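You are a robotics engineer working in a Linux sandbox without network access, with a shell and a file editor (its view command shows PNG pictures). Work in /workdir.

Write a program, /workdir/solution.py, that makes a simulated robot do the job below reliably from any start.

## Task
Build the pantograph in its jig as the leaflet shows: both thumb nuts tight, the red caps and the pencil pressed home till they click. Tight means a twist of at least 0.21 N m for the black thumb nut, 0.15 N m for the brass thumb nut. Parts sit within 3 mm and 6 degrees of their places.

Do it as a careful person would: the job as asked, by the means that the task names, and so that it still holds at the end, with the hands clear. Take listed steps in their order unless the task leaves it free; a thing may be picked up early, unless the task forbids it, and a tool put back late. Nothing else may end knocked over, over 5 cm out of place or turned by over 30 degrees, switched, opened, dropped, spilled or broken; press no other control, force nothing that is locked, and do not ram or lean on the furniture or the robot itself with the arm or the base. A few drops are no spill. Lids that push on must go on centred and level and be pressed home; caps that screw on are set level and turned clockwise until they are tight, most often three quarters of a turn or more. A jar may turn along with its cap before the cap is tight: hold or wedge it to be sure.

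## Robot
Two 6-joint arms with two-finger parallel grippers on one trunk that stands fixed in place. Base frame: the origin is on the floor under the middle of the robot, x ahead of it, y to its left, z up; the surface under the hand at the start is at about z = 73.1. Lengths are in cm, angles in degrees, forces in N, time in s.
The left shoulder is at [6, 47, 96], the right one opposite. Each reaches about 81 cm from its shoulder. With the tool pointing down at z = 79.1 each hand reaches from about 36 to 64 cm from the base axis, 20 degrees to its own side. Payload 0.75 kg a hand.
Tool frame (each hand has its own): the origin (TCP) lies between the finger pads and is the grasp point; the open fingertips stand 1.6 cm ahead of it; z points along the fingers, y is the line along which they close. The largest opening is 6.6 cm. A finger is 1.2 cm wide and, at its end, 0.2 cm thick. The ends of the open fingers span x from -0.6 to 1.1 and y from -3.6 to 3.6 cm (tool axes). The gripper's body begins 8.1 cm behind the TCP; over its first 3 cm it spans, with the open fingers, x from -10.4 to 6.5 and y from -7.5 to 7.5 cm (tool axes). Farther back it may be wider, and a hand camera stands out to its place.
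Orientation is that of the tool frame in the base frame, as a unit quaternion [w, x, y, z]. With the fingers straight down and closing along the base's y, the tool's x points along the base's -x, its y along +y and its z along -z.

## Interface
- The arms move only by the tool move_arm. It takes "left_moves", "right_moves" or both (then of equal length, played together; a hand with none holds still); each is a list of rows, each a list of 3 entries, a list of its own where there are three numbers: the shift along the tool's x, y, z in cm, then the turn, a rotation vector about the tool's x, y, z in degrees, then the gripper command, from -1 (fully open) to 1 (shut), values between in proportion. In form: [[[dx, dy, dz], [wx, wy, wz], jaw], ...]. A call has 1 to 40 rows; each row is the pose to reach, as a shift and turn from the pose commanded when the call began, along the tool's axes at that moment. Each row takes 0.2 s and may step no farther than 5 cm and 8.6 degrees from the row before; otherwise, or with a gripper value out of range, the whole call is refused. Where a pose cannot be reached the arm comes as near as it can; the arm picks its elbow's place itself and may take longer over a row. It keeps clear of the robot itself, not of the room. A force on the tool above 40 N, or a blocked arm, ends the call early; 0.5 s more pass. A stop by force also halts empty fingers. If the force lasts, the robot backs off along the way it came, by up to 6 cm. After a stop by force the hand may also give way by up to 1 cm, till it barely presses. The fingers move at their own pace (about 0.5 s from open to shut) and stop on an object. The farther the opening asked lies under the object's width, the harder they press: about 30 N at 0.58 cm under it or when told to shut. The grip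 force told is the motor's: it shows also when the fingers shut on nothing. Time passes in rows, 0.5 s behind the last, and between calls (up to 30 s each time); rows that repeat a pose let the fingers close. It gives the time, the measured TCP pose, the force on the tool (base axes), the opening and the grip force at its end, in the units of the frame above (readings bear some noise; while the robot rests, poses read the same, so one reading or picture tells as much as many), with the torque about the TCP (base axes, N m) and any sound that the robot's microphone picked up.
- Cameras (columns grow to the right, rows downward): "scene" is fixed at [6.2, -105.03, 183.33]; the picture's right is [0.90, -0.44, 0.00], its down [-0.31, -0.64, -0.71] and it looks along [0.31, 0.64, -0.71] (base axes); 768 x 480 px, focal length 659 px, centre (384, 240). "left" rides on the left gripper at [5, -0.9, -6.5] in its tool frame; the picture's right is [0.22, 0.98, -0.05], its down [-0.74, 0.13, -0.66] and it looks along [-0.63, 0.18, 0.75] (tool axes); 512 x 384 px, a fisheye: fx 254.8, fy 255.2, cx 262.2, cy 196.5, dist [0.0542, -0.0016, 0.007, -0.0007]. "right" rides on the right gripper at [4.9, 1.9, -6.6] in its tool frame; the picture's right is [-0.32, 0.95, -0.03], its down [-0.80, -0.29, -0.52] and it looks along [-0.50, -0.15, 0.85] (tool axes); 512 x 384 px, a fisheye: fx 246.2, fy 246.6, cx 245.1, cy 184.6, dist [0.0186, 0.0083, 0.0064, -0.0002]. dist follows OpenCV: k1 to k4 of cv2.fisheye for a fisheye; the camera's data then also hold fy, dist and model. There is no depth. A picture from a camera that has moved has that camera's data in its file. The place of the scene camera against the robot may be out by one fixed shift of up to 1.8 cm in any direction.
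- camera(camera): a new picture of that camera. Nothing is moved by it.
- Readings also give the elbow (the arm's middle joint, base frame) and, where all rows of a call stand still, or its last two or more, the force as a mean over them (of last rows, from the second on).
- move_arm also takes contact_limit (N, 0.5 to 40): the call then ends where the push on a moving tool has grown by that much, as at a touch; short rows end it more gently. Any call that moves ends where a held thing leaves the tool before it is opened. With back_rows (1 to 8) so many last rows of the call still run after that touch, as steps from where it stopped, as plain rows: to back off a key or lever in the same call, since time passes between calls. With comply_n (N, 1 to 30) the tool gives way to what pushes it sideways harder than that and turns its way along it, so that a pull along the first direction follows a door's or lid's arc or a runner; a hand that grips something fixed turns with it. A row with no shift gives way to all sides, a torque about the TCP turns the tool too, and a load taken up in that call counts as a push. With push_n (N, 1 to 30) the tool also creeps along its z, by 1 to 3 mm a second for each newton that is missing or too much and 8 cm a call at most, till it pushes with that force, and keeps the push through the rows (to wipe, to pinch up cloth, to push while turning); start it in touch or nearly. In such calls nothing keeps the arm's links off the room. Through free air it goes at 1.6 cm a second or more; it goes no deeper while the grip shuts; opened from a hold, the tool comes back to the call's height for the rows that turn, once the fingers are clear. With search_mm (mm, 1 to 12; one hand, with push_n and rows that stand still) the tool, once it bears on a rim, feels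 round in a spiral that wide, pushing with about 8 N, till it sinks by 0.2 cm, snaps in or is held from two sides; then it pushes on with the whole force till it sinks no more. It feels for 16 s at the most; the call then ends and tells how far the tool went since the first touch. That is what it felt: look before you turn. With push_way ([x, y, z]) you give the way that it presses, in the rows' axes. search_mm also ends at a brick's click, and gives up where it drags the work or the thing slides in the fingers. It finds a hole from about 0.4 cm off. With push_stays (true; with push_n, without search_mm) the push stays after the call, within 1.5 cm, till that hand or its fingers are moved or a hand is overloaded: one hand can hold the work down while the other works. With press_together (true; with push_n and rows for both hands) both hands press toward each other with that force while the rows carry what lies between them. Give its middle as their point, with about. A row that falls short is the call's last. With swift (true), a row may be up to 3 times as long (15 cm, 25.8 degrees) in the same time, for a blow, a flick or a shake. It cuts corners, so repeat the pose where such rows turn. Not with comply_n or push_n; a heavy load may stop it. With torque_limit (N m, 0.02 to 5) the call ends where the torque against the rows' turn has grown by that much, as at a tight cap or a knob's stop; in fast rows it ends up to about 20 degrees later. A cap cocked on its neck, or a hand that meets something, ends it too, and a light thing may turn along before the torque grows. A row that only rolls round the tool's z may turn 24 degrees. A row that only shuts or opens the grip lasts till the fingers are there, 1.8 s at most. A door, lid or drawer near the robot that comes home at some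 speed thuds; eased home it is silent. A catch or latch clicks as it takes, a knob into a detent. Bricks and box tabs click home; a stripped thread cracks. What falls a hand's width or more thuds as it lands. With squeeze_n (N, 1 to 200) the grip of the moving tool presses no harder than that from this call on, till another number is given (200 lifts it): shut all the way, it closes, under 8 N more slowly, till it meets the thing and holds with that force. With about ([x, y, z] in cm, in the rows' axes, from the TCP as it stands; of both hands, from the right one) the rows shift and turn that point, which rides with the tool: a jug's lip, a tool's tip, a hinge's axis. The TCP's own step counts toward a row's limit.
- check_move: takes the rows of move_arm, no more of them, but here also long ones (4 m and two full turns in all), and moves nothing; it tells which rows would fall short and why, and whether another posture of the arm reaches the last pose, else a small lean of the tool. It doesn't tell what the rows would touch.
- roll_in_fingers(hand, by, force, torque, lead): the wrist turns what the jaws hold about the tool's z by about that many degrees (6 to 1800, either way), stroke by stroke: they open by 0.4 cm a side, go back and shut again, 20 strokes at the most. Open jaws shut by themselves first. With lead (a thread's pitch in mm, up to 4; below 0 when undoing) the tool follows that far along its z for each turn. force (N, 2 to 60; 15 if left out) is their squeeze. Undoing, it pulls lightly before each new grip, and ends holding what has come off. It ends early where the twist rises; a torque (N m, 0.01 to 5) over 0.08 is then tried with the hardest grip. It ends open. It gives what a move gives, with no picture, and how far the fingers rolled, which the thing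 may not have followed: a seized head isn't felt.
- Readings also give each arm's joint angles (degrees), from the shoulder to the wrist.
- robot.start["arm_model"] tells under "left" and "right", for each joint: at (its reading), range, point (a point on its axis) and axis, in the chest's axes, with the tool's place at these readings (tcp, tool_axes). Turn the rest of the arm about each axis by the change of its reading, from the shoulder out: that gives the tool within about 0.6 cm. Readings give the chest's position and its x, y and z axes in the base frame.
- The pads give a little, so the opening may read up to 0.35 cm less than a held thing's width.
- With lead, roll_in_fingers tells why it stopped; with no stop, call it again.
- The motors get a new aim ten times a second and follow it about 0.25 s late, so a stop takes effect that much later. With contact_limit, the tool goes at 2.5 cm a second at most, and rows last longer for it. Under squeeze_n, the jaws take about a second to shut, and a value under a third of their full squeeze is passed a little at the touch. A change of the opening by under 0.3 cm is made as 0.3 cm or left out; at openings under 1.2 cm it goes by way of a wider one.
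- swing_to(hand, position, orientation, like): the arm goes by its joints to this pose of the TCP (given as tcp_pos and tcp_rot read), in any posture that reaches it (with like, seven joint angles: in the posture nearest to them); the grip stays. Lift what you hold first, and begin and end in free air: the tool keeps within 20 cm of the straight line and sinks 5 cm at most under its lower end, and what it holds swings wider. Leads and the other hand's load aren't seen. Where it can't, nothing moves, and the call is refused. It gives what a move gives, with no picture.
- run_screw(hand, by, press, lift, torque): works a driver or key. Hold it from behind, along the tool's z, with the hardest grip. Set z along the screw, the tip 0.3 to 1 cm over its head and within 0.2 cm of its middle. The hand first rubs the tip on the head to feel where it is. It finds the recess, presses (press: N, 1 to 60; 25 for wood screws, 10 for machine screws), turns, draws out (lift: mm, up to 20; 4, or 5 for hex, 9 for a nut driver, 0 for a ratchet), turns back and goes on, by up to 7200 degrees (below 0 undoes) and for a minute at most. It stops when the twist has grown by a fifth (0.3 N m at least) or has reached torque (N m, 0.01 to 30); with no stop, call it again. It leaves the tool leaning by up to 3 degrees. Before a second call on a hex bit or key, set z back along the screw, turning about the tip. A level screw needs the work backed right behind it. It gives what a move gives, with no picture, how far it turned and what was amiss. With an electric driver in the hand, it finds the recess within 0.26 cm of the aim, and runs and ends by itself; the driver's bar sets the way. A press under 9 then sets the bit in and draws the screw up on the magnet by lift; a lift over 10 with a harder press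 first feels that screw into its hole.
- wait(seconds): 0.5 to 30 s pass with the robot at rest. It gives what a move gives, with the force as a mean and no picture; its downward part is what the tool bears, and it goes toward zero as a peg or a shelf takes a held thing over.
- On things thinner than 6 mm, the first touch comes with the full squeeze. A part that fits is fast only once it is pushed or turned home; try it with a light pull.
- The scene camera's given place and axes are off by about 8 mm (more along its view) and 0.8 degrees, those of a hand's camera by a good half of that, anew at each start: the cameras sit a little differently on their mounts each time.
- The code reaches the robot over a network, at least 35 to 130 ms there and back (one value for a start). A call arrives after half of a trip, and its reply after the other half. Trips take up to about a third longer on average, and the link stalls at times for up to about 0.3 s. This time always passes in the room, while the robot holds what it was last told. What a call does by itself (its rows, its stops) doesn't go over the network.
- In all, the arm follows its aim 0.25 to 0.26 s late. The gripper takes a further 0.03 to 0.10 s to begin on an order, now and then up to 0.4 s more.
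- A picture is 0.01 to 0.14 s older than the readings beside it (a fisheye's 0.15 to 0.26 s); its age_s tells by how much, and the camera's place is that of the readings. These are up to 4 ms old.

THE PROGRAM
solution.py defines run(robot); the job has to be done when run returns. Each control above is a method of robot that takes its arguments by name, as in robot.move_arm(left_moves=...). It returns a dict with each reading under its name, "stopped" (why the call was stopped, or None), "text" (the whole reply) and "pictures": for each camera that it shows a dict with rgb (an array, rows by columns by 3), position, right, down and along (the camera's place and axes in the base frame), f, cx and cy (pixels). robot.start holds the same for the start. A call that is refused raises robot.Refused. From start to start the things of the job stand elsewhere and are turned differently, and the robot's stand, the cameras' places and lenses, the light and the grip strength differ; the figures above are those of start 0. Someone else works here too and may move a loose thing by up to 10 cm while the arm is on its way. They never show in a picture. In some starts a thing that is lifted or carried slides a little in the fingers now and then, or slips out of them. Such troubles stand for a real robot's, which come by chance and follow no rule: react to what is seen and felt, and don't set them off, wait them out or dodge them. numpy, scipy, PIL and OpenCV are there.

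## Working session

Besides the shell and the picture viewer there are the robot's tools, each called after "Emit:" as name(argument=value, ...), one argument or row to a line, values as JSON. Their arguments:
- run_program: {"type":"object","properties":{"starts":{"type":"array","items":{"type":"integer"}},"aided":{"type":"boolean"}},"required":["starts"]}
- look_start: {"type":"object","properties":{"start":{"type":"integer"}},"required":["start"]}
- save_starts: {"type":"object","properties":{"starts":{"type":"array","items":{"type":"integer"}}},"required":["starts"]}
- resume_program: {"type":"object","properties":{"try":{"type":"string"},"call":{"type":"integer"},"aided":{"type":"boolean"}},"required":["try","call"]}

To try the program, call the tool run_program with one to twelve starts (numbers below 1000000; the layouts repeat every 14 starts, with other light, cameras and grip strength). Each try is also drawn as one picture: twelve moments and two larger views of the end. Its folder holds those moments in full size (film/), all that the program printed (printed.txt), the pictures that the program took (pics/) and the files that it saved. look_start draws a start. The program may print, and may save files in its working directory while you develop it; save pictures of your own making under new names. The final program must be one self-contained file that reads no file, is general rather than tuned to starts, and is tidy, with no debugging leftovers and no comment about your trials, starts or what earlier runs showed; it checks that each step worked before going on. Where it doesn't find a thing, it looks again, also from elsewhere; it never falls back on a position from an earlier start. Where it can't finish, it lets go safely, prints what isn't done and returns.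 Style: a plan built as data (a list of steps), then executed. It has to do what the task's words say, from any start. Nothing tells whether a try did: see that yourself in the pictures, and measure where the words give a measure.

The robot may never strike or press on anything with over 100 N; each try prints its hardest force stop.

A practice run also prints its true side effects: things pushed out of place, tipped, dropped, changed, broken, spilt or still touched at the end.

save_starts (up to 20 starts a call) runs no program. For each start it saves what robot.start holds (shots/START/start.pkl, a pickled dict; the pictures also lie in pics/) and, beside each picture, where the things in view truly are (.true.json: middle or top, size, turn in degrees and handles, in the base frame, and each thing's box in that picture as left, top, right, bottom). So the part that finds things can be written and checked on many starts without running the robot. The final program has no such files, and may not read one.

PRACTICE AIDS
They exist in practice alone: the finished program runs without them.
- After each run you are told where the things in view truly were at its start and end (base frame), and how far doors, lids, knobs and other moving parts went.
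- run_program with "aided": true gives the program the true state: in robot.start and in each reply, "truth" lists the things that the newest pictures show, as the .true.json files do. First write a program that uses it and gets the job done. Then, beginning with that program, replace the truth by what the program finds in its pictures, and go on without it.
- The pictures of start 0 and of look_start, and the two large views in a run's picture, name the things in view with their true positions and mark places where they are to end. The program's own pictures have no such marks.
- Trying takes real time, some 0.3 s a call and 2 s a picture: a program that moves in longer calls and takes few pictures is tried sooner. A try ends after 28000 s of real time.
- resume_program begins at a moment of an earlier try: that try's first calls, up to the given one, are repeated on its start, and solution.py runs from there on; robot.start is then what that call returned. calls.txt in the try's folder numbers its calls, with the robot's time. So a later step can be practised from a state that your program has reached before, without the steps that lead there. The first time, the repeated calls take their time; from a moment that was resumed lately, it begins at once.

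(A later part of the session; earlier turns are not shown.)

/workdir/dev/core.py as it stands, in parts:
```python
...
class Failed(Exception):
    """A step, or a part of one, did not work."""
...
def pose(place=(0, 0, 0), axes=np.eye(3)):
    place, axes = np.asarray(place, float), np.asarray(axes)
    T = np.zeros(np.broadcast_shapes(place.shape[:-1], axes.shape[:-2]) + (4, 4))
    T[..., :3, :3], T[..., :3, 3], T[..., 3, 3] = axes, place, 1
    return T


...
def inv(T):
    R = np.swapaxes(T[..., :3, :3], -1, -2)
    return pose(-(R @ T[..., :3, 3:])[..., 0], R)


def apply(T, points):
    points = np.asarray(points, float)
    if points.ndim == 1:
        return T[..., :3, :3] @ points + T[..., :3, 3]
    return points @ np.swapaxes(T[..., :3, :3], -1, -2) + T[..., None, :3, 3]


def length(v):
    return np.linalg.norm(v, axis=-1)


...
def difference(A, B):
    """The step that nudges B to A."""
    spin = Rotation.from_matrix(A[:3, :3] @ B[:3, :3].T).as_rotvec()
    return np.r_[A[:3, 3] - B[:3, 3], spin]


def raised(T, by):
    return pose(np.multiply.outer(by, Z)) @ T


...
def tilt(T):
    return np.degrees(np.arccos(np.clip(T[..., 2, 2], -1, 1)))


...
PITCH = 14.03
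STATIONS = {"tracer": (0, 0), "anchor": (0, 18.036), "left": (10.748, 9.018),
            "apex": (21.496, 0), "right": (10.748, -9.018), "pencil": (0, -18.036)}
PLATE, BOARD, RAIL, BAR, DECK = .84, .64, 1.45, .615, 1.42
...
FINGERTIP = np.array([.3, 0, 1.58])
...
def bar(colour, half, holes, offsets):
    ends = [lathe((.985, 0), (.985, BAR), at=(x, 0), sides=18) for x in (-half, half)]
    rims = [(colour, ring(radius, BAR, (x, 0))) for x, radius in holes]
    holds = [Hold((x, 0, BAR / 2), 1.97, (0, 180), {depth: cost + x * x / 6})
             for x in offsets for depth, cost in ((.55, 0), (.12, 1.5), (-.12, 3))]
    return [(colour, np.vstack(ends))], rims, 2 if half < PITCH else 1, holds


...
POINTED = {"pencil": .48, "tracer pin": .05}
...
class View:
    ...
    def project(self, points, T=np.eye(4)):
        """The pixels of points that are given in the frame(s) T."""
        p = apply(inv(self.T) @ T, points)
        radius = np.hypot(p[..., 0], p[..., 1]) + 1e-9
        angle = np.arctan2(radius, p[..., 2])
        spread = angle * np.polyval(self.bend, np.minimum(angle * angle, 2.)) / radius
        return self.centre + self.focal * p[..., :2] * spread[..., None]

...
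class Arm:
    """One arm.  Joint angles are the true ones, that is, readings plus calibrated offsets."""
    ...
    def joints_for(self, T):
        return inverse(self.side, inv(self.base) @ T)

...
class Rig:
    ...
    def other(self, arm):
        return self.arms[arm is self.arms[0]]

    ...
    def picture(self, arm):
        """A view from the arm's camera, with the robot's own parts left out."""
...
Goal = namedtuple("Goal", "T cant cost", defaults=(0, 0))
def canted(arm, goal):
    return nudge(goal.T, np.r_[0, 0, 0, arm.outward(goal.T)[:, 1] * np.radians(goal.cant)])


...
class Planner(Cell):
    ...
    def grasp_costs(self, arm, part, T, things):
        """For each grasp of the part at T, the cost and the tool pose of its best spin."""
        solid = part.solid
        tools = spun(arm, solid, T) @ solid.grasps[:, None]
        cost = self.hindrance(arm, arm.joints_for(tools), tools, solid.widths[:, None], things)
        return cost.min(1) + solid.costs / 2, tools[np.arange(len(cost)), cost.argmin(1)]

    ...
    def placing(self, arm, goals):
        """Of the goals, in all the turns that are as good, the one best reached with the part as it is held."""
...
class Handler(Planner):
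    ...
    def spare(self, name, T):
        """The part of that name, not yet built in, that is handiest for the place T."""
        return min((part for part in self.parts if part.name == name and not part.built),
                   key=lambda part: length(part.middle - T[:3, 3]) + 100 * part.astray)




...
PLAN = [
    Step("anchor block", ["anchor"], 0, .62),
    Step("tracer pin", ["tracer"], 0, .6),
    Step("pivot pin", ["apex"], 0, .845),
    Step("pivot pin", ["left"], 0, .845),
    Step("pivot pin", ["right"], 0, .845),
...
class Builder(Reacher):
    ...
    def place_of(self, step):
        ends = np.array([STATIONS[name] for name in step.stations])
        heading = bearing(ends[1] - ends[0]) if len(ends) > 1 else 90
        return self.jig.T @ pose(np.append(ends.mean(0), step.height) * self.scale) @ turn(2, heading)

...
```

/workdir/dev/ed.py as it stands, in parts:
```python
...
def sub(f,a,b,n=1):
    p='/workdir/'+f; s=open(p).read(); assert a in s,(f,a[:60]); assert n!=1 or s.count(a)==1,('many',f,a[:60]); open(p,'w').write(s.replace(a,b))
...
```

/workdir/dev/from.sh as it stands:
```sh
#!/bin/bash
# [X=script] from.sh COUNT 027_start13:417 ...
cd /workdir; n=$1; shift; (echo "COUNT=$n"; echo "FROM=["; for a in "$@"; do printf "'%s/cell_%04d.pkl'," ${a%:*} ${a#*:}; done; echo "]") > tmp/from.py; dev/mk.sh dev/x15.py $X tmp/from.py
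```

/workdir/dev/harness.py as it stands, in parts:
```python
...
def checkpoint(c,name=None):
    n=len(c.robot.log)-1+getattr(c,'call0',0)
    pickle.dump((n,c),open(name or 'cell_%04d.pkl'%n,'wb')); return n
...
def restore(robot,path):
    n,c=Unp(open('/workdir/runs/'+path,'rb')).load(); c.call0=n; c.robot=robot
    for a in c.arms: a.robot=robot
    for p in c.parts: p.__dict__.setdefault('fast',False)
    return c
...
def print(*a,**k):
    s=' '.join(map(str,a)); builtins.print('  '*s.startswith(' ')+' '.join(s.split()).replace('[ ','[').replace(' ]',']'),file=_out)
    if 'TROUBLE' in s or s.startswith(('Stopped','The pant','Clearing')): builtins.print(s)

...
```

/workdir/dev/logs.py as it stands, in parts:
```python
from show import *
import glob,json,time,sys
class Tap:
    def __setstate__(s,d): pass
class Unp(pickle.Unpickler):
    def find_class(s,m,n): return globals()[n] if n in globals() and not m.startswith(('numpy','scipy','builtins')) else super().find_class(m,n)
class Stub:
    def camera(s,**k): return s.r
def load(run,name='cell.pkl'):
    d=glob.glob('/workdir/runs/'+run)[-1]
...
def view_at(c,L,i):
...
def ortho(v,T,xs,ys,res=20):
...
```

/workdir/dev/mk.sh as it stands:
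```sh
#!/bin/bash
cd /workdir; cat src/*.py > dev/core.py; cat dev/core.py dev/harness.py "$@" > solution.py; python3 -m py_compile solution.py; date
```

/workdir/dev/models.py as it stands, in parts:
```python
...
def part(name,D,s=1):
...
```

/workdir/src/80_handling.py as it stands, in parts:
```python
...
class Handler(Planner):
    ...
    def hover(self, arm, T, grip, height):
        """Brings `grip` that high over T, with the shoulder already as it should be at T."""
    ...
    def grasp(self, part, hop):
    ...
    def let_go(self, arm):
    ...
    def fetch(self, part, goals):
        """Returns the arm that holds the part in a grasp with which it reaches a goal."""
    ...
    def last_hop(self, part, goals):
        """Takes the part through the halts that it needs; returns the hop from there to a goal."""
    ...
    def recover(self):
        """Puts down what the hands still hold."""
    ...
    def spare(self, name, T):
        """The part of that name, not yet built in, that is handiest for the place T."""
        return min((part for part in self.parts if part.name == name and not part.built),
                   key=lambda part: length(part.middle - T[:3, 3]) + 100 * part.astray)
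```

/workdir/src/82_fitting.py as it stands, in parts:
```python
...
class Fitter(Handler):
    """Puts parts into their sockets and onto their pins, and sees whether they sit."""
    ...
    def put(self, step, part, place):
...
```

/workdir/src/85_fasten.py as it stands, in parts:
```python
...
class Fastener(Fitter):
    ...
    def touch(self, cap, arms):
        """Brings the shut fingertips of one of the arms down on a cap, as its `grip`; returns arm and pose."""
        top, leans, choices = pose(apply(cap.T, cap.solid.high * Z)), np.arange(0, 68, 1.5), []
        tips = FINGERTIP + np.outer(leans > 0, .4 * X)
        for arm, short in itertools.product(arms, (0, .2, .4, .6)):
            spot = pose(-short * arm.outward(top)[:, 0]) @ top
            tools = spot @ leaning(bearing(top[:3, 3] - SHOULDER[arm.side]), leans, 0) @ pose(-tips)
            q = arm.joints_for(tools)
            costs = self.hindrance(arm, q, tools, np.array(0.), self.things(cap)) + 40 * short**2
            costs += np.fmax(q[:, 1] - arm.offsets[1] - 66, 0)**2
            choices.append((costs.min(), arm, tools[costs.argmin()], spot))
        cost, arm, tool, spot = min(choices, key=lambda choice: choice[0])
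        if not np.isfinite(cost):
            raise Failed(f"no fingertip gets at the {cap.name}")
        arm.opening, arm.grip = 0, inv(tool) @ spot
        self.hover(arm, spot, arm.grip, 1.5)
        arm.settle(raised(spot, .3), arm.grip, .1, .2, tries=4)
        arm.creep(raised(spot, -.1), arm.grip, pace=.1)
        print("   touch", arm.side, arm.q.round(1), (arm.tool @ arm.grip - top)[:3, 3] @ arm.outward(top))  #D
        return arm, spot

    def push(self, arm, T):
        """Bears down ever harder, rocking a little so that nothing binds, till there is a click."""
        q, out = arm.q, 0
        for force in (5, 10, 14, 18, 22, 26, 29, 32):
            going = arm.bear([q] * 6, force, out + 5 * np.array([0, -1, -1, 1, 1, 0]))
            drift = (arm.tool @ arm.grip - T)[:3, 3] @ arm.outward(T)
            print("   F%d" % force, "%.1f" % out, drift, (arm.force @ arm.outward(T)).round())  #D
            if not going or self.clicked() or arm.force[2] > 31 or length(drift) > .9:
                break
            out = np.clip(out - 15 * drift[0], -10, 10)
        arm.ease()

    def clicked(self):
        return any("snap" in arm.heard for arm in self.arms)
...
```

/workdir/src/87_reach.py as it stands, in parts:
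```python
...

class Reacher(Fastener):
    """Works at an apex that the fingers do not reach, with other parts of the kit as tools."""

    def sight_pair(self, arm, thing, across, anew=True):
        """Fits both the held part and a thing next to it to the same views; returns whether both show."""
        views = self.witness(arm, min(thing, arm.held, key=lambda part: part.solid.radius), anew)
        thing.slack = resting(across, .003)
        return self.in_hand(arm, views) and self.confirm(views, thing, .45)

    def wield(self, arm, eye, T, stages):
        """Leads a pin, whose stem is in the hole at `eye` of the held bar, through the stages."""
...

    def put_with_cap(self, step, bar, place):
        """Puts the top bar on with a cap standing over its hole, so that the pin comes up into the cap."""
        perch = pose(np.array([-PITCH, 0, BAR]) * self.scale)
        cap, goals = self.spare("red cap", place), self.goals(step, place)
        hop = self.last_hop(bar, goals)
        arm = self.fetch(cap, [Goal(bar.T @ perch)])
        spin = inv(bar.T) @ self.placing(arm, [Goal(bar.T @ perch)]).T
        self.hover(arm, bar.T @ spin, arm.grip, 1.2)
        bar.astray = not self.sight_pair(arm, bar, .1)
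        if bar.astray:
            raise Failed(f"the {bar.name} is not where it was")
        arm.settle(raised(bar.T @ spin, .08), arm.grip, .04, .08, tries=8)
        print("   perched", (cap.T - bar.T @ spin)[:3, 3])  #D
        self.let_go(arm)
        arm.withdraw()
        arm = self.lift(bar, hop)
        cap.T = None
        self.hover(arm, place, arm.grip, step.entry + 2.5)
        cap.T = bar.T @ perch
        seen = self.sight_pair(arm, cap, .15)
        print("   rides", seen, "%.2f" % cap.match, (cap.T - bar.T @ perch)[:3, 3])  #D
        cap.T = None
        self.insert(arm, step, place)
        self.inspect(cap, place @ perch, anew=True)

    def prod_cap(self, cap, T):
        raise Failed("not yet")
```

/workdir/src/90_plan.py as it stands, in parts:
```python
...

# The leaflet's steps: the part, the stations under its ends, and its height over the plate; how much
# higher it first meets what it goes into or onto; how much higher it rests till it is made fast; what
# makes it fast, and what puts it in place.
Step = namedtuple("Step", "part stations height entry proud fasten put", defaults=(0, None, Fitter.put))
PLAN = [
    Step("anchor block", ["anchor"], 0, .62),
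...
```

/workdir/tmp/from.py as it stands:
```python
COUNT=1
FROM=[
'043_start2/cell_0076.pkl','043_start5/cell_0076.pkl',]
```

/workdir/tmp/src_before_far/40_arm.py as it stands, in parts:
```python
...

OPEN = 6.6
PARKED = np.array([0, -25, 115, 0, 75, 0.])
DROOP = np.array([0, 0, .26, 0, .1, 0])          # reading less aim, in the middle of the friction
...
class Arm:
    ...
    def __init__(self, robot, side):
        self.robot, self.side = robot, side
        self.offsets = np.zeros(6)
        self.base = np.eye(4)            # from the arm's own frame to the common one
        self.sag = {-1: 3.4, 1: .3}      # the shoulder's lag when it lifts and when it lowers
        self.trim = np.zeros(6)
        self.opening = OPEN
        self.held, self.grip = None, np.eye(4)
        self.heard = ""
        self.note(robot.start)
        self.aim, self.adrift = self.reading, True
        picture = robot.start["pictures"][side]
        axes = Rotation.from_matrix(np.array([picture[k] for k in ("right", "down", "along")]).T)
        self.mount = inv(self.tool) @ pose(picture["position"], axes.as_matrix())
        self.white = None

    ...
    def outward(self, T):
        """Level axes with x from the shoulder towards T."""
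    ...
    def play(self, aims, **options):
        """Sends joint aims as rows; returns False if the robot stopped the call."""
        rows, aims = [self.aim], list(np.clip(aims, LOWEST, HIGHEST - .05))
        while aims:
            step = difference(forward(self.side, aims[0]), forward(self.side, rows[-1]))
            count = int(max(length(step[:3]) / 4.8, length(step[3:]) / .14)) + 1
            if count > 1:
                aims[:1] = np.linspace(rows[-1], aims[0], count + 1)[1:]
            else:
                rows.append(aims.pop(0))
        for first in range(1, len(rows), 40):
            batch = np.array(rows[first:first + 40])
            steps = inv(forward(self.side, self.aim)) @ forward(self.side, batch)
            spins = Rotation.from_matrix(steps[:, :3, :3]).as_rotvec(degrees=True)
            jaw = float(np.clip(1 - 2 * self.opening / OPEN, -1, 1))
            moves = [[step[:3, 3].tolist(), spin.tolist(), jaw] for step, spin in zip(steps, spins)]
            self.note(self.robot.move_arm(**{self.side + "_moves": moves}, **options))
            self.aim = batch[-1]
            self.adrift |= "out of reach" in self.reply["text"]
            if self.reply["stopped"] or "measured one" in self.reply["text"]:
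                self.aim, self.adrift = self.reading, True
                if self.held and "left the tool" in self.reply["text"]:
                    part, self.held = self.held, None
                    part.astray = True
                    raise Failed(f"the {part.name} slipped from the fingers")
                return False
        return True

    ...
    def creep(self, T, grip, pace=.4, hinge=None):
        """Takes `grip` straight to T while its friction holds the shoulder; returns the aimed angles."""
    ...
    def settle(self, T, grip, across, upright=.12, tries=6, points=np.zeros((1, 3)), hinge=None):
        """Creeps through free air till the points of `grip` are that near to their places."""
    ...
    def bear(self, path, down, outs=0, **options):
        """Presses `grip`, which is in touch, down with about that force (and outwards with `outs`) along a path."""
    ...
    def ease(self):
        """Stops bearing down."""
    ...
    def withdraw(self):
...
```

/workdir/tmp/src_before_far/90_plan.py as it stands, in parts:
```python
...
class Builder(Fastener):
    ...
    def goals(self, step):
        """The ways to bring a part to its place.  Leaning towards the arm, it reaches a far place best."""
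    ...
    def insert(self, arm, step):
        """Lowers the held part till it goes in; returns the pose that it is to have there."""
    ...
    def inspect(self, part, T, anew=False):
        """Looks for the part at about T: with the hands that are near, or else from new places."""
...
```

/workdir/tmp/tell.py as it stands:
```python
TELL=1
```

```bash
cd /workdir/dev
cat > t32.py <<'E'
from logs import *
np.set_printoptions(precision=1,suppress=True,linewidth=200)
for run,n0 in (('049_start2',430),('049_start19',394)):
    n,c,L=load(run,'cell_%04d.pkl'%n0)
    step=PLAN[9]; place=c.place_of(step); top=raised(place,1.6*c.scale)
    pen=c.spare('pencil',place); print(run,pen.T[:3,3],[ (s.name,s.T[:3,3]) for s in c.stands])
    things=c.things(pen)
    for arm in c.arms:
        here,tools=c.grasp_costs(arm,pen,pen.T,things)
        for cant in (0,-5,-10):
            co,to=c.grasp_costs(arm,pen,canted(arm,Goal(top,cant)),things)
            for k in np.argsort(co)[:4]:
                if np.isfinite(co[k]): print(arm.side,cant,'%.1f %.1f'%(here[k],co[k]),'lean %d'%(180-tilt(pen.solid.grasps[k])),apply(pen.solid.grasps[k],FINGERTIP),arm.joints_for(to[k])-arm.offsets,arm.joints_for(tools[k]))
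E
python3 t32.py
```

```text
049_start2 [ 69.7 -46.4  73.5] [('pencil stand', array([ 69.7, -46.3,  73.1])), ('tracer stand', array([ 63.7, -44. ,  73. ]))]
left 0 inf 4.3 lean 65 [0.8 0.  6.3] [-36.7  67.8  39.3   2.1   9.9   1. ] [-55.7   nan   nan   nan   nan   nan]
left 0 inf 5.0 lean 70 [0.8 0.  6.3] [-36.7  67.3  43.7 -13.2   1.   16.4] [-55.7   nan   nan   nan   nan   nan]
left 0 inf 5.4 lean 65 [0.3 0.  4.5] [-36.7  68.3  41.9   3.    6.8   0.1] [-55.7   nan   nan   nan   nan   nan]
left 0 inf 5.7 lean 60 [0.7 0.  6.2] [-36.7  69.9  32.    1.4  20.1   1.8] [-55.7   nan   nan   nan   nan   nan]
left -5 inf 3.6 lean 60 [0.7 0.  6.2] [-36.7  65.8  43.5   2.7   7.7   0.4] [-55.7   nan   nan   nan   nan   nan]
left -5 inf 3.9 lean 54 [0.7 0.  6.1] [-36.7  67.2  37.5   1.5  17.4   1.7] [-55.7   nan   nan   nan   nan   nan]
left -5 inf 4.6 lean 65 [0.8 0.  6.3] [-36.7  65.5  47.4  -3.5  -1.    6.7] [-55.7   nan   nan   nan   nan   nan]
left -5 inf 4.9 lean 60 [0.3 0.  4.5] [-36.7  66.9  44.7   4.    5.4  -0.9] [-55.7   nan   nan   nan   nan   nan]
left -10 inf 3.0 lean 50 [0.7 0.  6.1] [-36.7  65.1  41.9   1.7  15.    1.5] [-55.7   nan   nan   nan   nan   nan]
left -10 inf 3.4 lean 54 [0.7 0.  6.1] [-36.7  64.1  47.2   3.9   5.7  -0.7] [-55.7   nan   nan   nan   nan   nan]
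left -10 inf 4.2 lean 50 [0.3 0.  4.4] [-36.7  66.6  42.2   1.8  13.2   1.3] [-55.7   nan   nan   nan   nan   nan]
left -10 inf 4.3 lean 45 [0.6 0.  6. ] [-36.7  67.6  33.8   1.3  25.6   1.9] [-55.7   nan   nan   nan   nan   nan]
right 0 6.0 5.7 lean 70 [0.8 0.  6.3] [ 38.6  69.2  39.7 -10.1   0.2  10.8] [ -16.5   67.5   50.7   77.1   69.2 -114.2]
right 0 inf 7.1 lean 70 [0.3 0.  4.5] [38.6 69.9 42.   3.5 -2.8 -2.8] [  0.8  50.5  95.3   0.9 -36.1  -1.5]
right -5 3.9 4.2 lean 60 [0.7 0.  6.2] [38.6 67.7 39.5 -2.5  6.9  3.3] [ -14.9   64.1   50.9   66.2   65.3 -106.5]
right -5 4.8 4.9 lean 65 [0.8 0.  6.3] [38.6 67.2 43.8  7.4 -2.  -6.7] [ -15.7   65.7   51.    71.8   67.  -110.6]
right -5 3.2 5.4 lean 54 [0.7 0.  6.1] [38.6 69.6 32.5 -1.8 17.   2.6] [ -13.9   63.    50.1   60.3   64.2 -101.9]
right -5 inf 5.6 lean 60 [0.3 0.  4.5] [38.6 68.8 40.8 -3.   4.5  3.8] [  0.9  47.3  92.6   2.1 -20.3  -2.6]
right -10 3.2 3.6 lean 54 [0.7 0.  6.1] [38.6 65.8 43.6 -3.   4.8  3.8] [ -13.9   63.    50.1   60.3   64.2 -101.9]
right -10 2.7 3.8 lean 50 [0.7 0.  6.1] [38.6 67.1 37.7 -1.9 14.3  2.7] [-12.8  62.2  48.8  54.   63.6 -96.9]
right -10 3.9 4.7 lean 60 [0.7 0.  6.2] [38.6 65.6 47.4  2.  -3.9 -1.2] [ -14.9   64.1   50.9   66.2   65.3 -106.5]
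right -10 inf 5.1 lean 54 [0.3 0.  4.4] [38.6 67.5 43.6 -3.8  3.   4.6] [  0.9  46.4  90.3   3.8 -12.   -4.2]
049_start19 [ 64.3 -42.4  73.5] [('pencil stand', array([ 64.4, -42.4,  73.1])), ('tracer stand', array([ 57.7, -42. ,  73.1]))]
left 0 inf 4.7 lean 65 [0.8 0.  6.5] [-38.1  68.5  37.3   2.1  10.6   0. ] [-56.9   nan   nan   nan   nan   nan]
left 0 inf 5.1 lean 70 [0.8 0.  6.5] [-38.1  67.8  42.   28.    1.5 -25.9] [-56.9   nan   nan   nan   nan   nan]
left 0 inf 5.7 lean 65 [0.3 0.  4.6] [-38.1  68.8  40.2   2.3   7.3  -0.3] [-56.9   nan   nan   nan   nan   nan]
left 0 inf 6.6 lean 70 [0.3 0.  4.7] [-38.1  68.6  44.3   0.1  -1.5   2. ] [-56.9   nan   nan   nan   nan   nan]
left -5 inf 3.7 lean 60 [0.8 0.  6.4] [-38.1  66.3  41.8   2.2   8.2  -0.2] [-56.9   nan   nan   nan   nan   nan]
left -5 inf 4.3 lean 54 [0.7 0.  6.3] [-38.1  67.9  35.5   1.9  18.    0.2] [-56.9   nan   nan   nan   nan   nan]
left -5 inf 4.6 lean 65 [0.8 0.  6.5] [-38.1  65.9  45.9  -0.8  -0.5   2.8] [-56.9   nan   nan   nan   nan   nan]
left -5 inf 5.0 lean 60 [0.3 0.  4.6] [-38.1  67.4  43.2   2.6   5.7  -0.6] [-56.9   nan   nan   nan   nan   nan]
left -10 inf 3.2 lean 50 [0.7 0.  6.3] [-38.1  65.6  40.3   1.9  15.5   0.2] [-56.8   nan   nan   nan   nan   nan]
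left -10 inf 3.4 lean 54 [0.7 0.  6.3] [-38.1  64.5  45.8   2.6   6.1  -0.5] [-56.9   nan   nan   nan   nan   nan]
left -10 inf 4.4 lean 50 [0.3 0.  4.6] [-38.1  67.1  40.6   2.   13.6   0.1] [-56.9   nan   nan   nan   nan   nan]
left -10 inf 4.6 lean 60 [0.8 0.  6.4] [-38.1  64.3  49.5   0.4  -2.4   1.7] [-56.9   nan   nan   nan   nan   nan]
right 0 4.4 3.6 lean 65 [0.8 0.  6.5] [36.8 65.9 42.5  0.7  7.   2.5] [ -13.9   65.6   50.7   66.    81.9 -115.6]
right 0 3.7 4.1 lean 60 [0.8 0.  6.4] [36.8 67.5 36.1  1.2 16.8  2. ] [ -13.    63.4   51.9   61.5   79.5 -113.6]
right 0 5.7 4.6 lean 70 [0.8 0.  6.5] [36.8 65.5 46.6  4.6 -1.8 -1.4] [ -14.6   68.    49.2   70.3   84.4 -117.2]
right 0 inf 4.7 lean 60 [0.3 0.  4.6] [36.8 67.5 39.5  1.1 13.3  2.1] [  4.6  41.1 106.3   0.3 -27.7  -0.4]
right -5 3.2 3.1 lean 54 [0.7 0.  6.3] [36.8 65.1 40.9  1.1 14.3  2.1] [ -12.    61.5   52.7   56.9   77.4 -111.2]
right -5 3.7 3.3 lean 60 [0.8 0.  6.4] [36.8 64.  46.4  0.3  4.9  2.9] [ -13.    63.4   51.9   61.5   79.5 -113.6]
right -5 inf 4.1 lean 54 [0.3 0.  4.6] [36.8 66.  42.6  1.  11.7  2.2] [  4.6  39.8 104.3   0.5 -19.3  -0.5]
right -5 inf 4.6 lean 60 [0.3 0.  4.6] [36.8 65.2 47.6 -1.1  2.5  4.3] [  4.6  41.1 106.3   0.3 -27.7  -0.4]
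right -10 2.7 2.7 lean 50 [0.7 0.  6.3] [36.8 63.2 45.1  1.  12.1  2.2] [ -10.9   59.9   53.1   52.2   75.6 -108.4]
right -10 2.4 3.2 lean 45 [0.6 0.  6.2] [36.8 65.2 37.9  1.3 22.2  1.9] [  -9.6   58.5   53.3   47.2   74.  -105.3]
right -10 3.2 3.3 lean 54 [0.7 0.  6.3] [36.8 62.3 50.  -0.7  3.   3.9] [ -12.    61.5   52.7   56.9   77.4 -111.2]
right -10 inf 3.8 lean 50 [0.3 0.  4.6] [36.8 64.7 45.4  0.9 10.2  2.3] [  4.6  39.  101.7   0.9 -10.8  -1. ]
```

```bash
cd /workdir; grep -n -A26 "^class Thing" src/*.py | cut -d- -f3-; sed -n 1,134p src/50_rig.py
```

```text
src/30_vision.py:7:class Thing:
    """Something on the table: its solid, where it is believed to be, and how surely."""

    def __init__(self, name, solid, T):
        self.name, self.solid, self.T = name, solid, T
        self.slack = np.zeros((6, 6))    # maps six unit errors to a step (see nudge)
        self.match = 0.                  # the share of its edges that the last pictures showed
        self.seen = 0                    # how many edge points were in view there
        self.astray = T is None          # it has to be looked for
        self.sought = None               # where it was last looked for
        self.fast, self.built, self.setbacks = False, False, 0

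    @property
    def middle(self):
        return self.sought if self.T is None else apply(self.T, self.solid.middle)

    def hides(self, eye, points, grow=-.01):
        back = inv(self.T)
        return self.solid.hides(apply(back, eye), apply(back, points), grow)


def likeness(tint, wanted):
    """From 0 to 1, how well measured tints agree with (middle, spread) pairs."""
    wanted = np.asarray(wanted)
    return 1 / (1 + ((((tint - wanted[..., 0, :]) / wanted[..., 1, :])**2).sum(-1) / 5)**2)


# ------------------------------------------------------------- calibration

TABLE_GUESS = 73.1
SIGHT = unit(np.array([0, -.27, 1]))             # in a hand's picture, clear of the fingers


def leaning(azimuth, lean, roll):
    """Tool axes: pointing down, then leant outwards along the azimuth."""
    return turn(2, azimuth) @ turn(1, 180 - np.asarray(lean)) @ turn(2, roll)


class Rig:
    """The two arms and their cameras, calibrated against the jig."""

    def __init__(self, robot):
        self.robot = robot
        self.arms = [Arm(robot, side) for side in SHOULDER]
        self.scale, self.table = 1., TABLE_GUESS
        self.jig = Thing("jig", make_jig(1.), None)

    def other(self, arm):
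        return self.arms[arm is self.arms[0]]

    def limbs(self, arm):
        return [Thing("limb", *body) for body in arm.bodies(arm.q, arm.width)]

    def picture(self, arm):
        """A view from the arm's camera, with the robot's own parts left out."""
        view = View(self.robot.camera(camera=arm.side)["pictures"][arm.side], arm.tool @ arm.mount)
        eye, far = view.T[:3, 3], apply(view.T, view.rays * 100)
        for limb in self.limbs(arm)[:2] + self.limbs(self.other(arm)):
            view.cover(limb.hides(eye, far, .06))
        if arm.white is None:
            at, shown = view.index(view.grid)
            colours = view.image[at][shown & (view.on_level(self.table)[:, 0] < 68).reshape(shown.shape)]
            arm.white = np.median(colours[colours[:, 1] > .75 * np.percentile(colours[:, 1], 90)], 0)
        view.balance(arm.white)
        return view

    def facing(self, arm, target, distance, azimuth, lean, roll):
        """Joint angles that show the target from that far; the azimuth counts from the arm's."""
        axes = leaning(bearing(target - SHOULDER[arm.side]) + azimuth, lean, roll)
        eye = arm.mount[:3, 3] + np.multiply.outer(distance, arm.mount[:3, :3] @ SIGHT)
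        return arm.joints_for(pose(target) @ axes @ pose(-eye))

    def find_jig(self, arm):
        """Looks for the green plate from high up, and returns its pose as this arm reckons it."""
        middle = self.jig.solid.middle * (.7, 1, 0)
        for y in (0, -18, 18):
            q = self.facing(arm, np.array([50, y, self.table]), 38, 0, 10, 0)
            if not arm.reaches(q):
                continue
            arm.glide(q, rest=1)
            view = self.picture(arm)
            for patch in blobs(view, "plate")[:1]:
                spot = np.median(view.on_level(self.table + PLATE)[patch], 0)
                guesses = pose(spot) @ turn(2, np.arange(-60, 61, 30)) @ pose(-middle)
                T = rough_jig(view, self.jig.solid, guesses, np.array([8, 8, 3, .08, .08, .6]))
                if self.sight_jig(view, T) is not None:
                    return view.reckoned @ inv(view.T) @ T
        raise Failed("the jig is not to be seen")

    def sight_jig(self, view, T):
        """Fits the camera to the jig, which stands roughly at T; returns the fit's information."""
        self.jig.T, view.slack = T, np.repeat([2, .08], 3)
        H = fit([view], [], [self.jig], spreads=(4, 3, 2.5, 2, 1.5, 1, .8, .8))
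        return H if self.jig.match > .7 and self.jig.seen > 120 else None

    def sight_poses(self, arm, jig, count):
        """Postures, as unlike as can be, that show the jig from well above it."""
        random = np.random.default_rng(2)
        targets = apply(jig, random.uniform((1, -7, 0), (11, 7, 0), (600, 3)))
        q = self.facing(arm, targets, *random.uniform((16, -50, -20, -150), (28, 50, 45, 150), (600, 4)).T)
        q = q[arm.reaches(q) & (q[:, 4] > 15) & (q[:, 2] > 35) & (q[:, 1] < 62)]
        tool = inv(jig) @ arm.tool_at(q)
        palm = apply(tool, PALM.corners)
        q = q[(tool[:, 2, 3] > 9) & (palm[..., 2].min(1) > 12) & (palm[..., 0].max(1) < 22)]
        chosen = [q[np.abs(q[:, 5]).argmin()]]
        while len(chosen) < count:
            gaps = length((q[:, None] - chosen) / (8, 15, 25, 25, 25, 70)).min(1)
            chosen.append(q[gaps.argmax()])
        return sorted(chosen, key=lambda angles: angles[5])

    def calibrate(self):
        """Finds the jig, the kit's scale, and each arm's offsets and camera mount."""
        for arm in self.arms:
            arm.swing(PARKED)
        sightings = {}
        for arm in self.arms:
            jig, sightings[arm] = self.find_jig(arm), []
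            level = pose(jig[:3, 3]) @ turn(2, bearing(jig[:3, 0]))
            for q in self.sight_poses(arm, raised(level, self.table + PLATE - jig[2, 3]), 10):
                arm.follow([*between(arm.q, q - (0, 6, 0, 0, 0, 0)), q - (0, 3, 0, 0, 0, 0), q], rest=3)
                view = self.picture(arm)
                T = rough_jig(view, self.jig.solid, [level], np.array([3, 3, 3, .08, .08, .1]))
                H = None if T is None else self.sight_jig(view, T)
                if H is not None:
                    to_jig = np.kron(np.eye(2), T[:3, :3].T)
                    doubt = to_jig @ np.linalg.inv(H) @ to_jig.T + np.diag(WOBBLE / 2)**2
                    sightings[arm].append((arm.reading, inv(T) @ view.T,
                                           np.linalg.cholesky(np.linalg.inv(doubt)).T))
            arm.glide(PARKED)
            if len(sightings[arm]) < 6:
                raise Failed(f"the {arm.side} hand's camera does not show the jig well enough")
        self.adjust(sightings, level)

    def adjust(self, sightings, level):
        """Solves for all that makes the reckoned camera poses agree with the sighted ones."""
        mounts = [arm.mount for arm in self.arms]
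        per_arm = np.r_[1, .6, .6, 2.5, 2.5, 2.5, .5, .5, .7, [.012] * 3, [.1] * 3, .005, .005, 0]

        def misfit(x):
            self.scale = 1 + .1 * x[4]
            self.jig.T = nudge(level, np.r_[5 * x[:3], 0, 0, .2 * x[3]])
            errors = [x]
            for arm, mount, y in zip(self.arms, mounts, x[5:].reshape(2, -1) * per_arm):
                shoulder = pose(SHOULDER[arm.side])
                arm.offsets, arm.mount = y[:6], nudge(mount, y[6:12])
                arm.base = nudge(shoulder, y[12:]) @ inv(shoulder)
                readings, sighted, weights = map(np.array, zip(*sightings[arm]))
                reckoned = inv(self.jig.T) @ arm.tool_at(readings + arm.offsets) @ arm.mount
                spin = Rotation.from_matrix((sighted @ inv(reckoned))[:, :3, :3]).as_rotvec()
                gap = np.c_[sighted[:, :3, 3] * self.scale - reckoned[:, :3, 3], spin]
                errors.append((weights @ gap[..., None]).ravel())
            return np.concatenate(errors)

        x = least_squares(misfit, np.zeros(5 + 2 * len(per_arm)), max_nfev=15).x
        result = least_squares(misfit, x, loss="cauchy", f_scale=3, max_nfev=25)
        if np.median(np.abs(misfit(result.x))) > 2:
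            raise Failed("the pictures of the jig do not agree with each other")
        self.jig.solid = make_jig(self.scale)
        self.table = self.jig.T[2, 3] - PLATE * self.scale
```

```bash
cd /workdir; cat > tmp/e.py <<'E'
import sys; sys.path.insert(0,'dev')
from ed import *
sub('src/40_arm.py','''            count = int(max(length(step[:3]) / 4.8, length(step[3:]) / .14)) + 1''','''            count = int(max(length(step[:3]), 34 * length(step[3:])) / self.stride) + 1''')
sub('src/40_arm.py','''        self.opening = OPEN
''','''        self.opening, self.stride = OPEN, STRIDE
''')
sub('src/40_arm.py','''OPEN = 6.6
''','''OPEN, STRIDE = 6.6, 4.8                          # the widest opening and the longest row
''')
sub('src/80_handling.py','100 * part.astray','20 * part.astray')
sub('dev/harness.py',"    for a in c.arms: a.robot=robot\n","    for a in c.arms: a.robot=robot; a.__dict__.setdefault('stride',4.8)\n")
put('src/87_reach.py','''
    def put_with_cap(self, step, bar, place):
        """Puts the top bar on with a cap standing over its hole, so that the pin comes up into the cap."""
        hop, eye = self.last_hop(bar, self.goals(step, place)), pose(np.array([-PITCH, 0, BAR]) * self.scale)
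        arm, cap = hop.arm, self.spare("red cap", bar.T @ eye)
        self.perch(cap, bar, eye)
        self.grasp(bar, hop)
        arm.stride, cap.T, seat = STRIDE / 8, None, eye
        try:
            self.hover(arm, place, arm.grip, step.entry + 2.5)
            cap.T = bar.T @ eye
            cap.astray = not self.sight_pair(arm, cap, .15)
            seat, cap.T = inv(bar.T) @ cap.T, None
            print("   rides", not cap.astray, "%.2f" % cap.match, (seat - eye)[:3, 3])  #D
            if cap.astray or length((seat - eye)[:2, 3]) > .15:
                raise Failed(f"the {cap.name} has not kept its place on the {bar.name}")
            self.insert(arm, step, place)
        finally:
            self.recover()
            arm.stride, cap.T = STRIDE, bar.T @ seat
        self.inspect(cap, place @ eye, anew=True)
''')
sub('src/87_reach.py','''    def put_with_cap(''','''    def perch(self, cap, bar, eye):
        """Stands the cap over the hole at `eye` of a bar that lies on the table."""
        arm = self.fetch(cap, [Goal(bar.T @ eye)])
        eye = inv(bar.T) @ self.placing(arm, [Goal(bar.T @ eye)]).T
        self.hover(arm, bar.T @ eye, arm.grip, 1.2)
        bar.astray = not self.sight_pair(arm, bar, .1)
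        if bar.astray:
            raise Failed(f"the {bar.name} is not where it was")
        arm.settle(raised(bar.T @ eye, .08), arm.grip, .04, .08, tries=8)
        print("   perched", (cap.T - bar.T @ eye)[:3, 3])  #D
        self.let_go(arm)
        arm.withdraw()

    def put_with_cap(''')
put('src/87_reach.py','''
    def prod_cap(self, cap, T):
        """Presses the cap with the pencil for a rod, and puts the pencil back in its stand."""
        pencil = self.spare("pencil", T)
        home, goal = pencil.T, Goal(raised(T, cap.solid.high[2] + .15), -10)
        arm = self.fetch(pencil, [goal])
        for _ in range(4):
            before, top = arm.grip, canted(arm, self.placing(arm, [goal]))
            self.hover(arm, top, arm.grip, 1.5)
            if self.sight_pair(arm, cap, .05) and length(difference(arm.grip, before)[3:]) < .07:
                top = pose(apply(cap.T, cap.solid.high * Z), top[:3, :3])
                self.land(arm, top)
                self.push(arm, top)
                arm.withdraw()
            print("   prod", arm.q.round(1), difference(arm.grip, before) * [1, 1, 1, 57, 57, 57], "%.2f %.2f" % (pencil.match, cap.match))  #D
            if self.clicked():
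                break
        for stand in self.things():
            if stand.name == "pencil stand":
                self.insert(arm, RESTOCK, raised(stand.T, RESTOCK.height * self.scale))
        return self.clicked()
''')
sub('src/87_reach.py','home, goal = pencil.T, Goal(','goal = Goal(')
sub('src/87_reach.py','''

class Reacher''','''RESTOCK = Step("pencil", [], POINTED["pencil"], 4.12)


class Reacher''')
sub('src/85_fasten.py','''        arm.settle(raised(spot, .3), arm.grip, .1, .2, tries=4)
        arm.creep(raised(spot, -.1), arm.grip, pace=.1)
''','''        self.land(arm, spot)
''')
put('src/85_fasten.py','''
    def push(self, arm, T):
        """Bears down along T's axis ever harder, rocking a little so that nothing binds, till it clicks."""
        q, out, slant = arm.q, 0, -T[:3, 2] @ arm.outward(T)[:, 0]
        for force in (5, 10, 14, 18, 22, 26, 29, 32):
            going = arm.bear([q] * 6, force, slant * force + out + 5 * np.array([0, -1, -1, 1, 1, 0]))
            drift = (arm.tool @ arm.grip - T)[:3, 3] @ arm.outward(T)
            print("   F%d" % force, "%.1f" % out, drift, (arm.force @ arm.outward(T)).round())  #D
            if not going or self.clicked() or arm.force[2] > 31 or length(drift) > .9:
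                break
            out = np.clip(out - 15 * drift[0], -10, 10)
        arm.ease()
''')
sub('src/85_fasten.py','''    def push(''','''    def land(self, arm, T):
        arm.settle(raised(T, .3), arm.grip, .1, .2, tries=4)
        arm.creep(raised(T, -.1), arm.grip, pace=.1)

    def push(''')
head='''# The leaflet's steps: the part, the stations under its ends, and its height over the plate; how much
# higher it first meets what it goes into or onto; how much higher it rests till it is made fast; what
# makes it fast, and what puts it in place.
Step = namedtuple("Step", "part stations height entry proud fasten put", defaults=(0, None, Fitter.put))
'''
sub('src/90_plan.py',head,"# The leaflet's steps.\n")
s=open('src/82_fitting.py').read().rstrip('\n')
open('src/82_fitting.py','w').write(s+'''


# A step of the work: the part, the stations under its ends, and its height over the plate; how much
# higher it first meets what it goes into or onto; how much higher it rests till it is made fast; what
# makes it fast, and what puts it in place.
Step = namedtuple("Step", "part stations height entry proud fasten put", defaults=(0, None, Fitter.put))


''')
E
python3 tmp/e.py; X=tmp/tell.py dev/from.sh 2 049_start2:367 049_start19:335 049_start16:380 049_start5:337
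```

```text
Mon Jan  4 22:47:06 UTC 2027
```

Emit:
resume_program(
  try="049_start2",
  call=367,
  aided=true,
)

```text
start 2: the program ran to its end; ended at 982 s after 70 calls; force stops 0; side effects: none; picture: runs/051_start2/film.png
truly, at the start (base frame, cm): anchor block middle [72.4, -33.1, 74.6], turned -126.0 degrees; tracer pin middle [64.0, -43.3, 74.8], turned 71.0 degrees; pivot pin middle [58.9, -31.7, 74.9], turned 148.0 degrees; pivot pin middle [56.5, -32.9, 74.9], turned 11.0 degrees; pivot pin middle [54.4, -37.7, 74.9], turned -144.0 degrees; anchor bar middle [37.9, 40.2, 74.3], turned 179.0 degrees; pencil bar middle [39.0, 33.6, 75.0], turned -171.0 degrees; short bar middle [34.3, 28.6, 74.3], turned 15.0 degrees; short bar middle [36.4, 24.0, 74.3], turned -161.0 degrees; black thumb nut middle [69.0, -41.1, 73.9], turned -176.0 degrees; brass thumb nut middle [66.1, -38.1, 73.9], turned -10.0 degrees; pivot cap middle [62.3, -32.7, 73.8], turned -97.0 degrees; pivot cap middle [58.9, -35.9, 73.8], turned -167.0 degrees; pivot cap middle [57.3, -41.3, 73.8], turned -101.0 degrees; green pencil middle [70.0, -45.6, 77.7], turned 159.0 degrees; parts board middle [64.3, -37.1, 75.0], turned -111.0 degrees
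truly, at the end (base frame, cm): anchor block middle [46.3, 17.2, 74.9], turned -87.0 degrees; tracer pin middle [47.2, 0.1, 75.1], turned 93.0 degrees; pivot pin middle [67.5, 1.1, 75.1], turned -81.0 degrees; pivot pin middle [56.9, 9.1, 75.1], turned 64.0 degrees; pivot pin middle [57.7, -7.9, 75.1], turned -118.0 degrees; anchor bar middle [56.9, 9.1, 75.1], turned -37.0 degrees; pencil bar middle [57.8, -8.0, 76.4], turned -137.0 degrees; short bar middle [52.1, 4.7, 75.7], turned -137.0 degrees; short bar middle [52.4, -3.9, 75.1], turned -38.0 degrees; black thumb nut middle [68.9, -41.1, 73.9], turned -177.0 degrees; pivot cap middle [61.7, -3.2, 74.2], turned 141.0 degrees; pivot cap middle [58.8, -36.0, 73.8], turned -167.0 degrees; pivot cap middle [57.2, -41.3, 73.8], turned -101.0 degrees; green pencil middle [69.9, -45.6, 77.7], turned 159.0 degrees; leaflet middle [83.9, 7.0, 86.2], turned -84.0 degrees; parts board middle [40.9, 33.7, 73.3], turned -72.0 degrees
   TROUBLE ['apex'] no grasp takes the red cap to its place
   TROUBLE ['apex'] no grasp takes the red cap to its place
   TROUBLE ['apex'] no grasp takes the red cap to its place
   TROUBLE ['apex'] no grasp takes the red cap to its place
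   TROUBLE ['apex'] no grasp takes the red cap to its place
   TROUBLE ['apex'] no grasp takes the red cap to its place
CRASH Failed('no grasp takes the red cap to its place') [('carry_out', 2086)]
```

```bash
cd /workdir; cat runs/051*/trace.txt
```

```text
  spans [2.88 3.32]
367 pencil bar ['apex', 'pencil']
  picked left w 1.78/1.86 m 0.90 lean 9 [0.04 -0. 0.35] [-0.02 0. 0.4]
  picked right w 1.44/1.55 m 0.75 lean 20 [0.14 0.04 0.93] [0.06 0.02 0.91]
  perched [-0.02 -0.01 0.13]
  picked right w 1.78/1.86 m 0.85 lean 20 [-0.03 -0. 0.42] [0.04 -0. 0.4]
  rides True 0.71 [0.02 -0.02 -0.04]
  grip [-0. 0.01 -0.03 -0.05 0.25 0.13] m 0.72 [36. 61.2 40.8 2.3 61.4 -7.] 0
  settled [-0.02 0.05 0.4] [0.1 2. 0.] [11. 0. -1.]
  pecked [-0.03 -0.02 0.14] [-0.1 1.8 0.] [13. -1. 0.]
  pecked [-0.2 0.11 -0.67] [0.2 1.7 0.1] [14. -0. -1.]
  lower [-0.07 -0.05 -0.05] [-0.2 0.4 0.] [17. 1. 1.]
  seated True 0.81 300 [-0.02 -0.09 0.04 -0.18 0.15 -0.14]
  seated False 0.37 75 [0. 0. 0.1 0. 0. 0.]
428 red cap ['apex']
  TROUBLE ['apex'] no grasp takes the red cap to its place
  TROUBLE ['apex'] no grasp takes the red cap to its place
  TROUBLE ['apex'] no grasp takes the red cap to its place
  TROUBLE ['apex'] no grasp takes the red cap to its place
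  TROUBLE ['apex'] no grasp takes the red cap to its place
  TROUBLE ['apex'] no grasp takes the red cap to its place
cpu 10 calls 70
```

```bash
cd /workdir/dev; cat show.py | head -40; cat > t33.py <<'E'
from logs import *
np.set_printoptions(precision=2,suppress=True,linewidth=200)
n,c,L=load(sys.argv[1],'cell_%04d.pkl'%int(sys.argv[2]))
for i in range(int(sys.argv[3]),len(L)):
    name,k,r=L[i]
    if not isinstance(r,dict): continue
    s=[(t['name'][:8],np.round(t['centre'],1).tolist(),t['tilt']) for t in r.get('truth') or [] if ('cap' in t['name'] or t['name']=='pencil bar' or 'pivot pin' in t['name'] and t['centre'][0]>64) and t['centre'][1]>-25] if name=='camera' else ''
    print(i+n,name,k.get('camera',''),{a:len(b) for a,b in k.items() if 'moves' in a},s)
E
python3 t33.py 051_start2 367 36 | head -30
```

```text
from core import *
from util import montage
import pickle
np.set_printoptions(precision=2,suppress=True,linewidth=200)
def canvas(v,gamma=1.,k=2):
    im=np.uint8(255*np.clip(v.image/255,0,1)**gamma)[...,::-1]
    return cv2.resize(im,None,fx=k,fy=k,interpolation=cv2.INTER_CUBIC)
def draw(im,v,solid,T,col=(0,255,255),k=2,others=(),free=False):
    f=v.free
    if free: v.free=np.ones_like(f)
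    e=v.edges(solid,T,others,spacing=1.5 if k>2 else 2.5); v.free=f
    for p in v.project(e.points,T): cv2.circle(im,tuple(np.int32(np.rint(((p+.5)*k-.5)*16))),10,col,-1,cv2.LINE_AA,4)
def crop(im,c,w,h=None):
    h=h or w; return cv2.getRectSubPix(im,(w,h),(float(np.clip(c[0],0,im.shape[1]-1)),float(np.clip(c[1],0,im.shape[0]-1))))
403 camera right {} [('pivot pi', [67.5, 1.2, 75.1], 0), ('pencil b', [57.6, -7.9, 80.2], 3), ('pivot ca', [67.3, 1.2, 79.8], 3)]
404 move_arm  {'left_moves': 25} 
405 camera left {} [('pivot pi', [67.5, 1.2, 75.1], 0), ('pencil b', [57.6, -7.9, 80.2], 3), ('pivot ca', [67.3, 1.2, 79.8], 3)]
406 move_arm  {'right_moves': 21} 
407 camera right {} [('pivot pi', [67.5, 1.2, 75.1], 0), ('pencil b', [57.5, -8.0, 78.9], 3), ('pivot ca', [67.2, 1.0, 78.5], 3)]
408 move_arm  {'left_moves': 12} 
409 camera left {} [('pivot pi', [67.5, 1.2, 75.1], 0), ('pencil b', [57.5, -8.0, 78.9], 3), ('pivot ca', [67.2, 1.0, 78.5], 3)]
410 move_arm  {'right_moves': 5} 
411 move_arm  {'right_moves': 2} 
412 move_arm  {'right_moves': 1} 
413 move_arm  {'right_moves': 3} 
414 move_arm  {'right_moves': 2} 
415 move_arm  {'right_moves': 2} 
416 move_arm  {'right_moves': 6} 
417 move_arm  {'right_moves': 7} 
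418 move_arm  {'right_moves': 5} 
419 move_arm  {'right_moves': 2} 
420 move_arm  {'right_moves': 8} 
421 camera left {} [('pivot pi', [67.5, 1.1, 75.1], 0), ('pencil b', [57.8, -8.0, 76.4], 0), ('pivot ca', [61.7, -3.2, 74.2], 90)]
422 camera right {} [('pivot pi', [67.5, 1.1, 75.1], 0), ('pencil b', [57.8, -8.0, 76.4], 0), ('pivot ca', [61.7, -3.2, 74.2], 90)]
423 move_arm  {'left_moves': 17} 
424 camera left {} [('pivot pi', [67.5, 1.1, 75.1], 0), ('pencil b', [57.8, -8.0, 76.4], 0), ('pivot ca', [61.7, -3.2, 74.2], 90)]
425 move_arm  {'left_moves': 23} 
426 camera left {} [('pivot pi', [67.5, 1.1, 75.1], 0), ('pencil b', [57.8, -8.0, 76.4], 0), ('pivot ca', [61.7, -3.2, 74.2], 90)]
427 move_arm  {'left_moves': 25} 
428 camera left {} [('pivot pi', [67.5, 1.1, 75.1], 0), ('pencil b', [57.8, -8.0, 76.4], 0), ('pivot ca', [61.7, -3.2, 74.2], 90)]
429 move_arm  {'right_moves': 33} 
430 move_arm  {'left_moves': 17} 
431 camera left {} [('pivot pi', [67.5, 1.1, 75.1], 0), ('pencil b', [57.8, -8.0, 76.4], 0), ('pivot ca', [61.7, -3.2, 74.2], 90)]
432 move_arm  {'left_moves': 23} 
```

```bash
cd /workdir; cat > dev/x24.py <<'E'
_peck=Fitter.peck
CROPS=[]
def watch(c,arm):
    play=Arm.play
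    def watched(a,aims,**k):
        r=play(a,aims,**k)
        if a is arm and len(CROPS)<24:
            bar=[p for p in c.parts if p.name=='pencil bar'][0]
            v=c.picture(c.other(arm)); eye=apply(bar.T,np.array([-PITCH,0,BAR])*c.scale); pin=apply(c.jig.T,np.r_[STATIONS['apex'],3.675]*c.scale)
            p=v.project(pin[None])[0]
            im=cv2.resize(cv2.getRectSubPix(np.uint8(np.clip(v.image,0,255)),(90,90),(float(p[0]),float(p[1]))),None,fx=3,fy=3,interpolation=cv2.INTER_CUBIC)[...,::-1].copy()
            cv2.putText(im,str(len(CROPS)),(5,20),0,.6,(255,0,0),2); CROPS.append(im)
            print('    #',len(CROPS)-1,len(aims),(eye-pin)@arm.outward(bar.T),[(np.round(t['centre'],1).tolist(),t['tilt']) for t in c.robot.truth if ('cap' in t['name'] or 'pivot pin' in t['name']) and t['centre'][0]>60 and t['centre'][1]>-25])
            rows=CROPS+[0*im]*(-len(CROPS)%6); cv2.imwrite('strip.png',np.vstack([np.hstack(rows[i:i+6]) for i in range(0,len(rows),6)]))
        return r
    Arm.play=watched
def peck(c,arm,mouth):
    if arm.held.name=='pencil bar' and not CROPS:
        c.mouth=mouth; print('CK',checkpoint(c)); watch(c,arm)
    return _peck(c,arm,mouth)
Fitter.peck=peck
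E
cat dev/x24.py tmp/tell.py > tmp/x.py; X=tmp/x.py dev/from.sh 1 049_start2:367 049_start19:335 049_start16:380 049_start5:337
```

```text
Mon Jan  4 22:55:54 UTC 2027
```

Emit:
resume_program(
  try="049_start2",
  call=367,
  aided=true,
)

```text
start 2: the program ran to its end; ended at 1365 s after 218 calls; force stops 0; side effects: none; picture: runs/052_start2/film.png
truly, at the start (base frame, cm): anchor block middle [72.4, -33.1, 74.6], turned -126.0 degrees; tracer pin middle [64.0, -43.3, 74.8], turned 71.0 degrees; pivot pin middle [58.9, -31.7, 74.9], turned 148.0 degrees; pivot pin middle [56.5, -32.9, 74.9], turned 11.0 degrees; pivot pin middle [54.4, -37.7, 74.9], turned -144.0 degrees; anchor bar middle [37.9, 40.2, 74.3], turned 179.0 degrees; pencil bar middle [39.0, 33.6, 75.0], turned -171.0 degrees; short bar middle [34.3, 28.6, 74.3], turned 15.0 degrees; short bar middle [36.4, 24.0, 74.3], turned -161.0 degrees; black thumb nut middle [69.0, -41.1, 73.9], turned -176.0 degrees; brass thumb nut middle [66.1, -38.1, 73.9], turned -10.0 degrees; pivot cap middle [62.3, -32.7, 73.8], turned -97.0 degrees; pivot cap middle [58.9, -35.9, 73.8], turned -167.0 degrees; pivot cap middle [57.3, -41.3, 73.8], turned -101.0 degrees; green pencil middle [70.0, -45.6, 77.7], turned 159.0 degrees; parts board middle [64.3, -37.1, 75.0], turned -111.0 degrees
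truly, at the end (base frame, cm): anchor block middle [46.3, 17.2, 74.9], turned -87.0 degrees; tracer pin middle [47.3, 0.1, 75.1], turned 93.0 degrees; pivot pin middle [57.0, 9.1, 75.1], turned 63.0 degrees; pivot pin middle [57.8, -8.0, 75.1], turned -119.0 degrees; anchor bar middle [56.9, 9.1, 75.1], turned -37.0 degrees; pencil bar middle [57.7, -8.0, 75.0], turned -137.0 degrees; short bar middle [52.1, 4.6, 75.7], turned -137.0 degrees; short bar middle [52.5, -3.9, 75.1], turned -37.0 degrees; black thumb nut middle [68.9, -41.1, 73.9], turned -177.0 degrees; brass thumb nut middle [66.0, -38.1, 73.9], turned -10.0 degrees; pivot cap middle [64.6, 3.9, 76.1], turned 159.0 degrees; pivot cap middle [67.4, 1.1, 76.8], turned 35.0 degrees; pivot cap middle [57.2, -41.3, 73.8], turned -101.0 degrees; green pencil middle [69.9, -45.6, 77.7], turned 159.0 degrees; leaflet middle [83.9, 7.0, 86.2], turned -84.0 degrees; parts board middle [64.3, -37.1, 75.0], turned -111.0 degrees
   TROUBLE ['apex', 'pencil'] the pencil bar slipped from the fingers
   TROUBLE ['apex', 'pencil'] the pencil bar slipped from the fingers
   TROUBLE ['apex', 'pencil'] the red cap is not where it was
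   TROUBLE ['apex', 'pencil'] the pencil bar is not where it was
```

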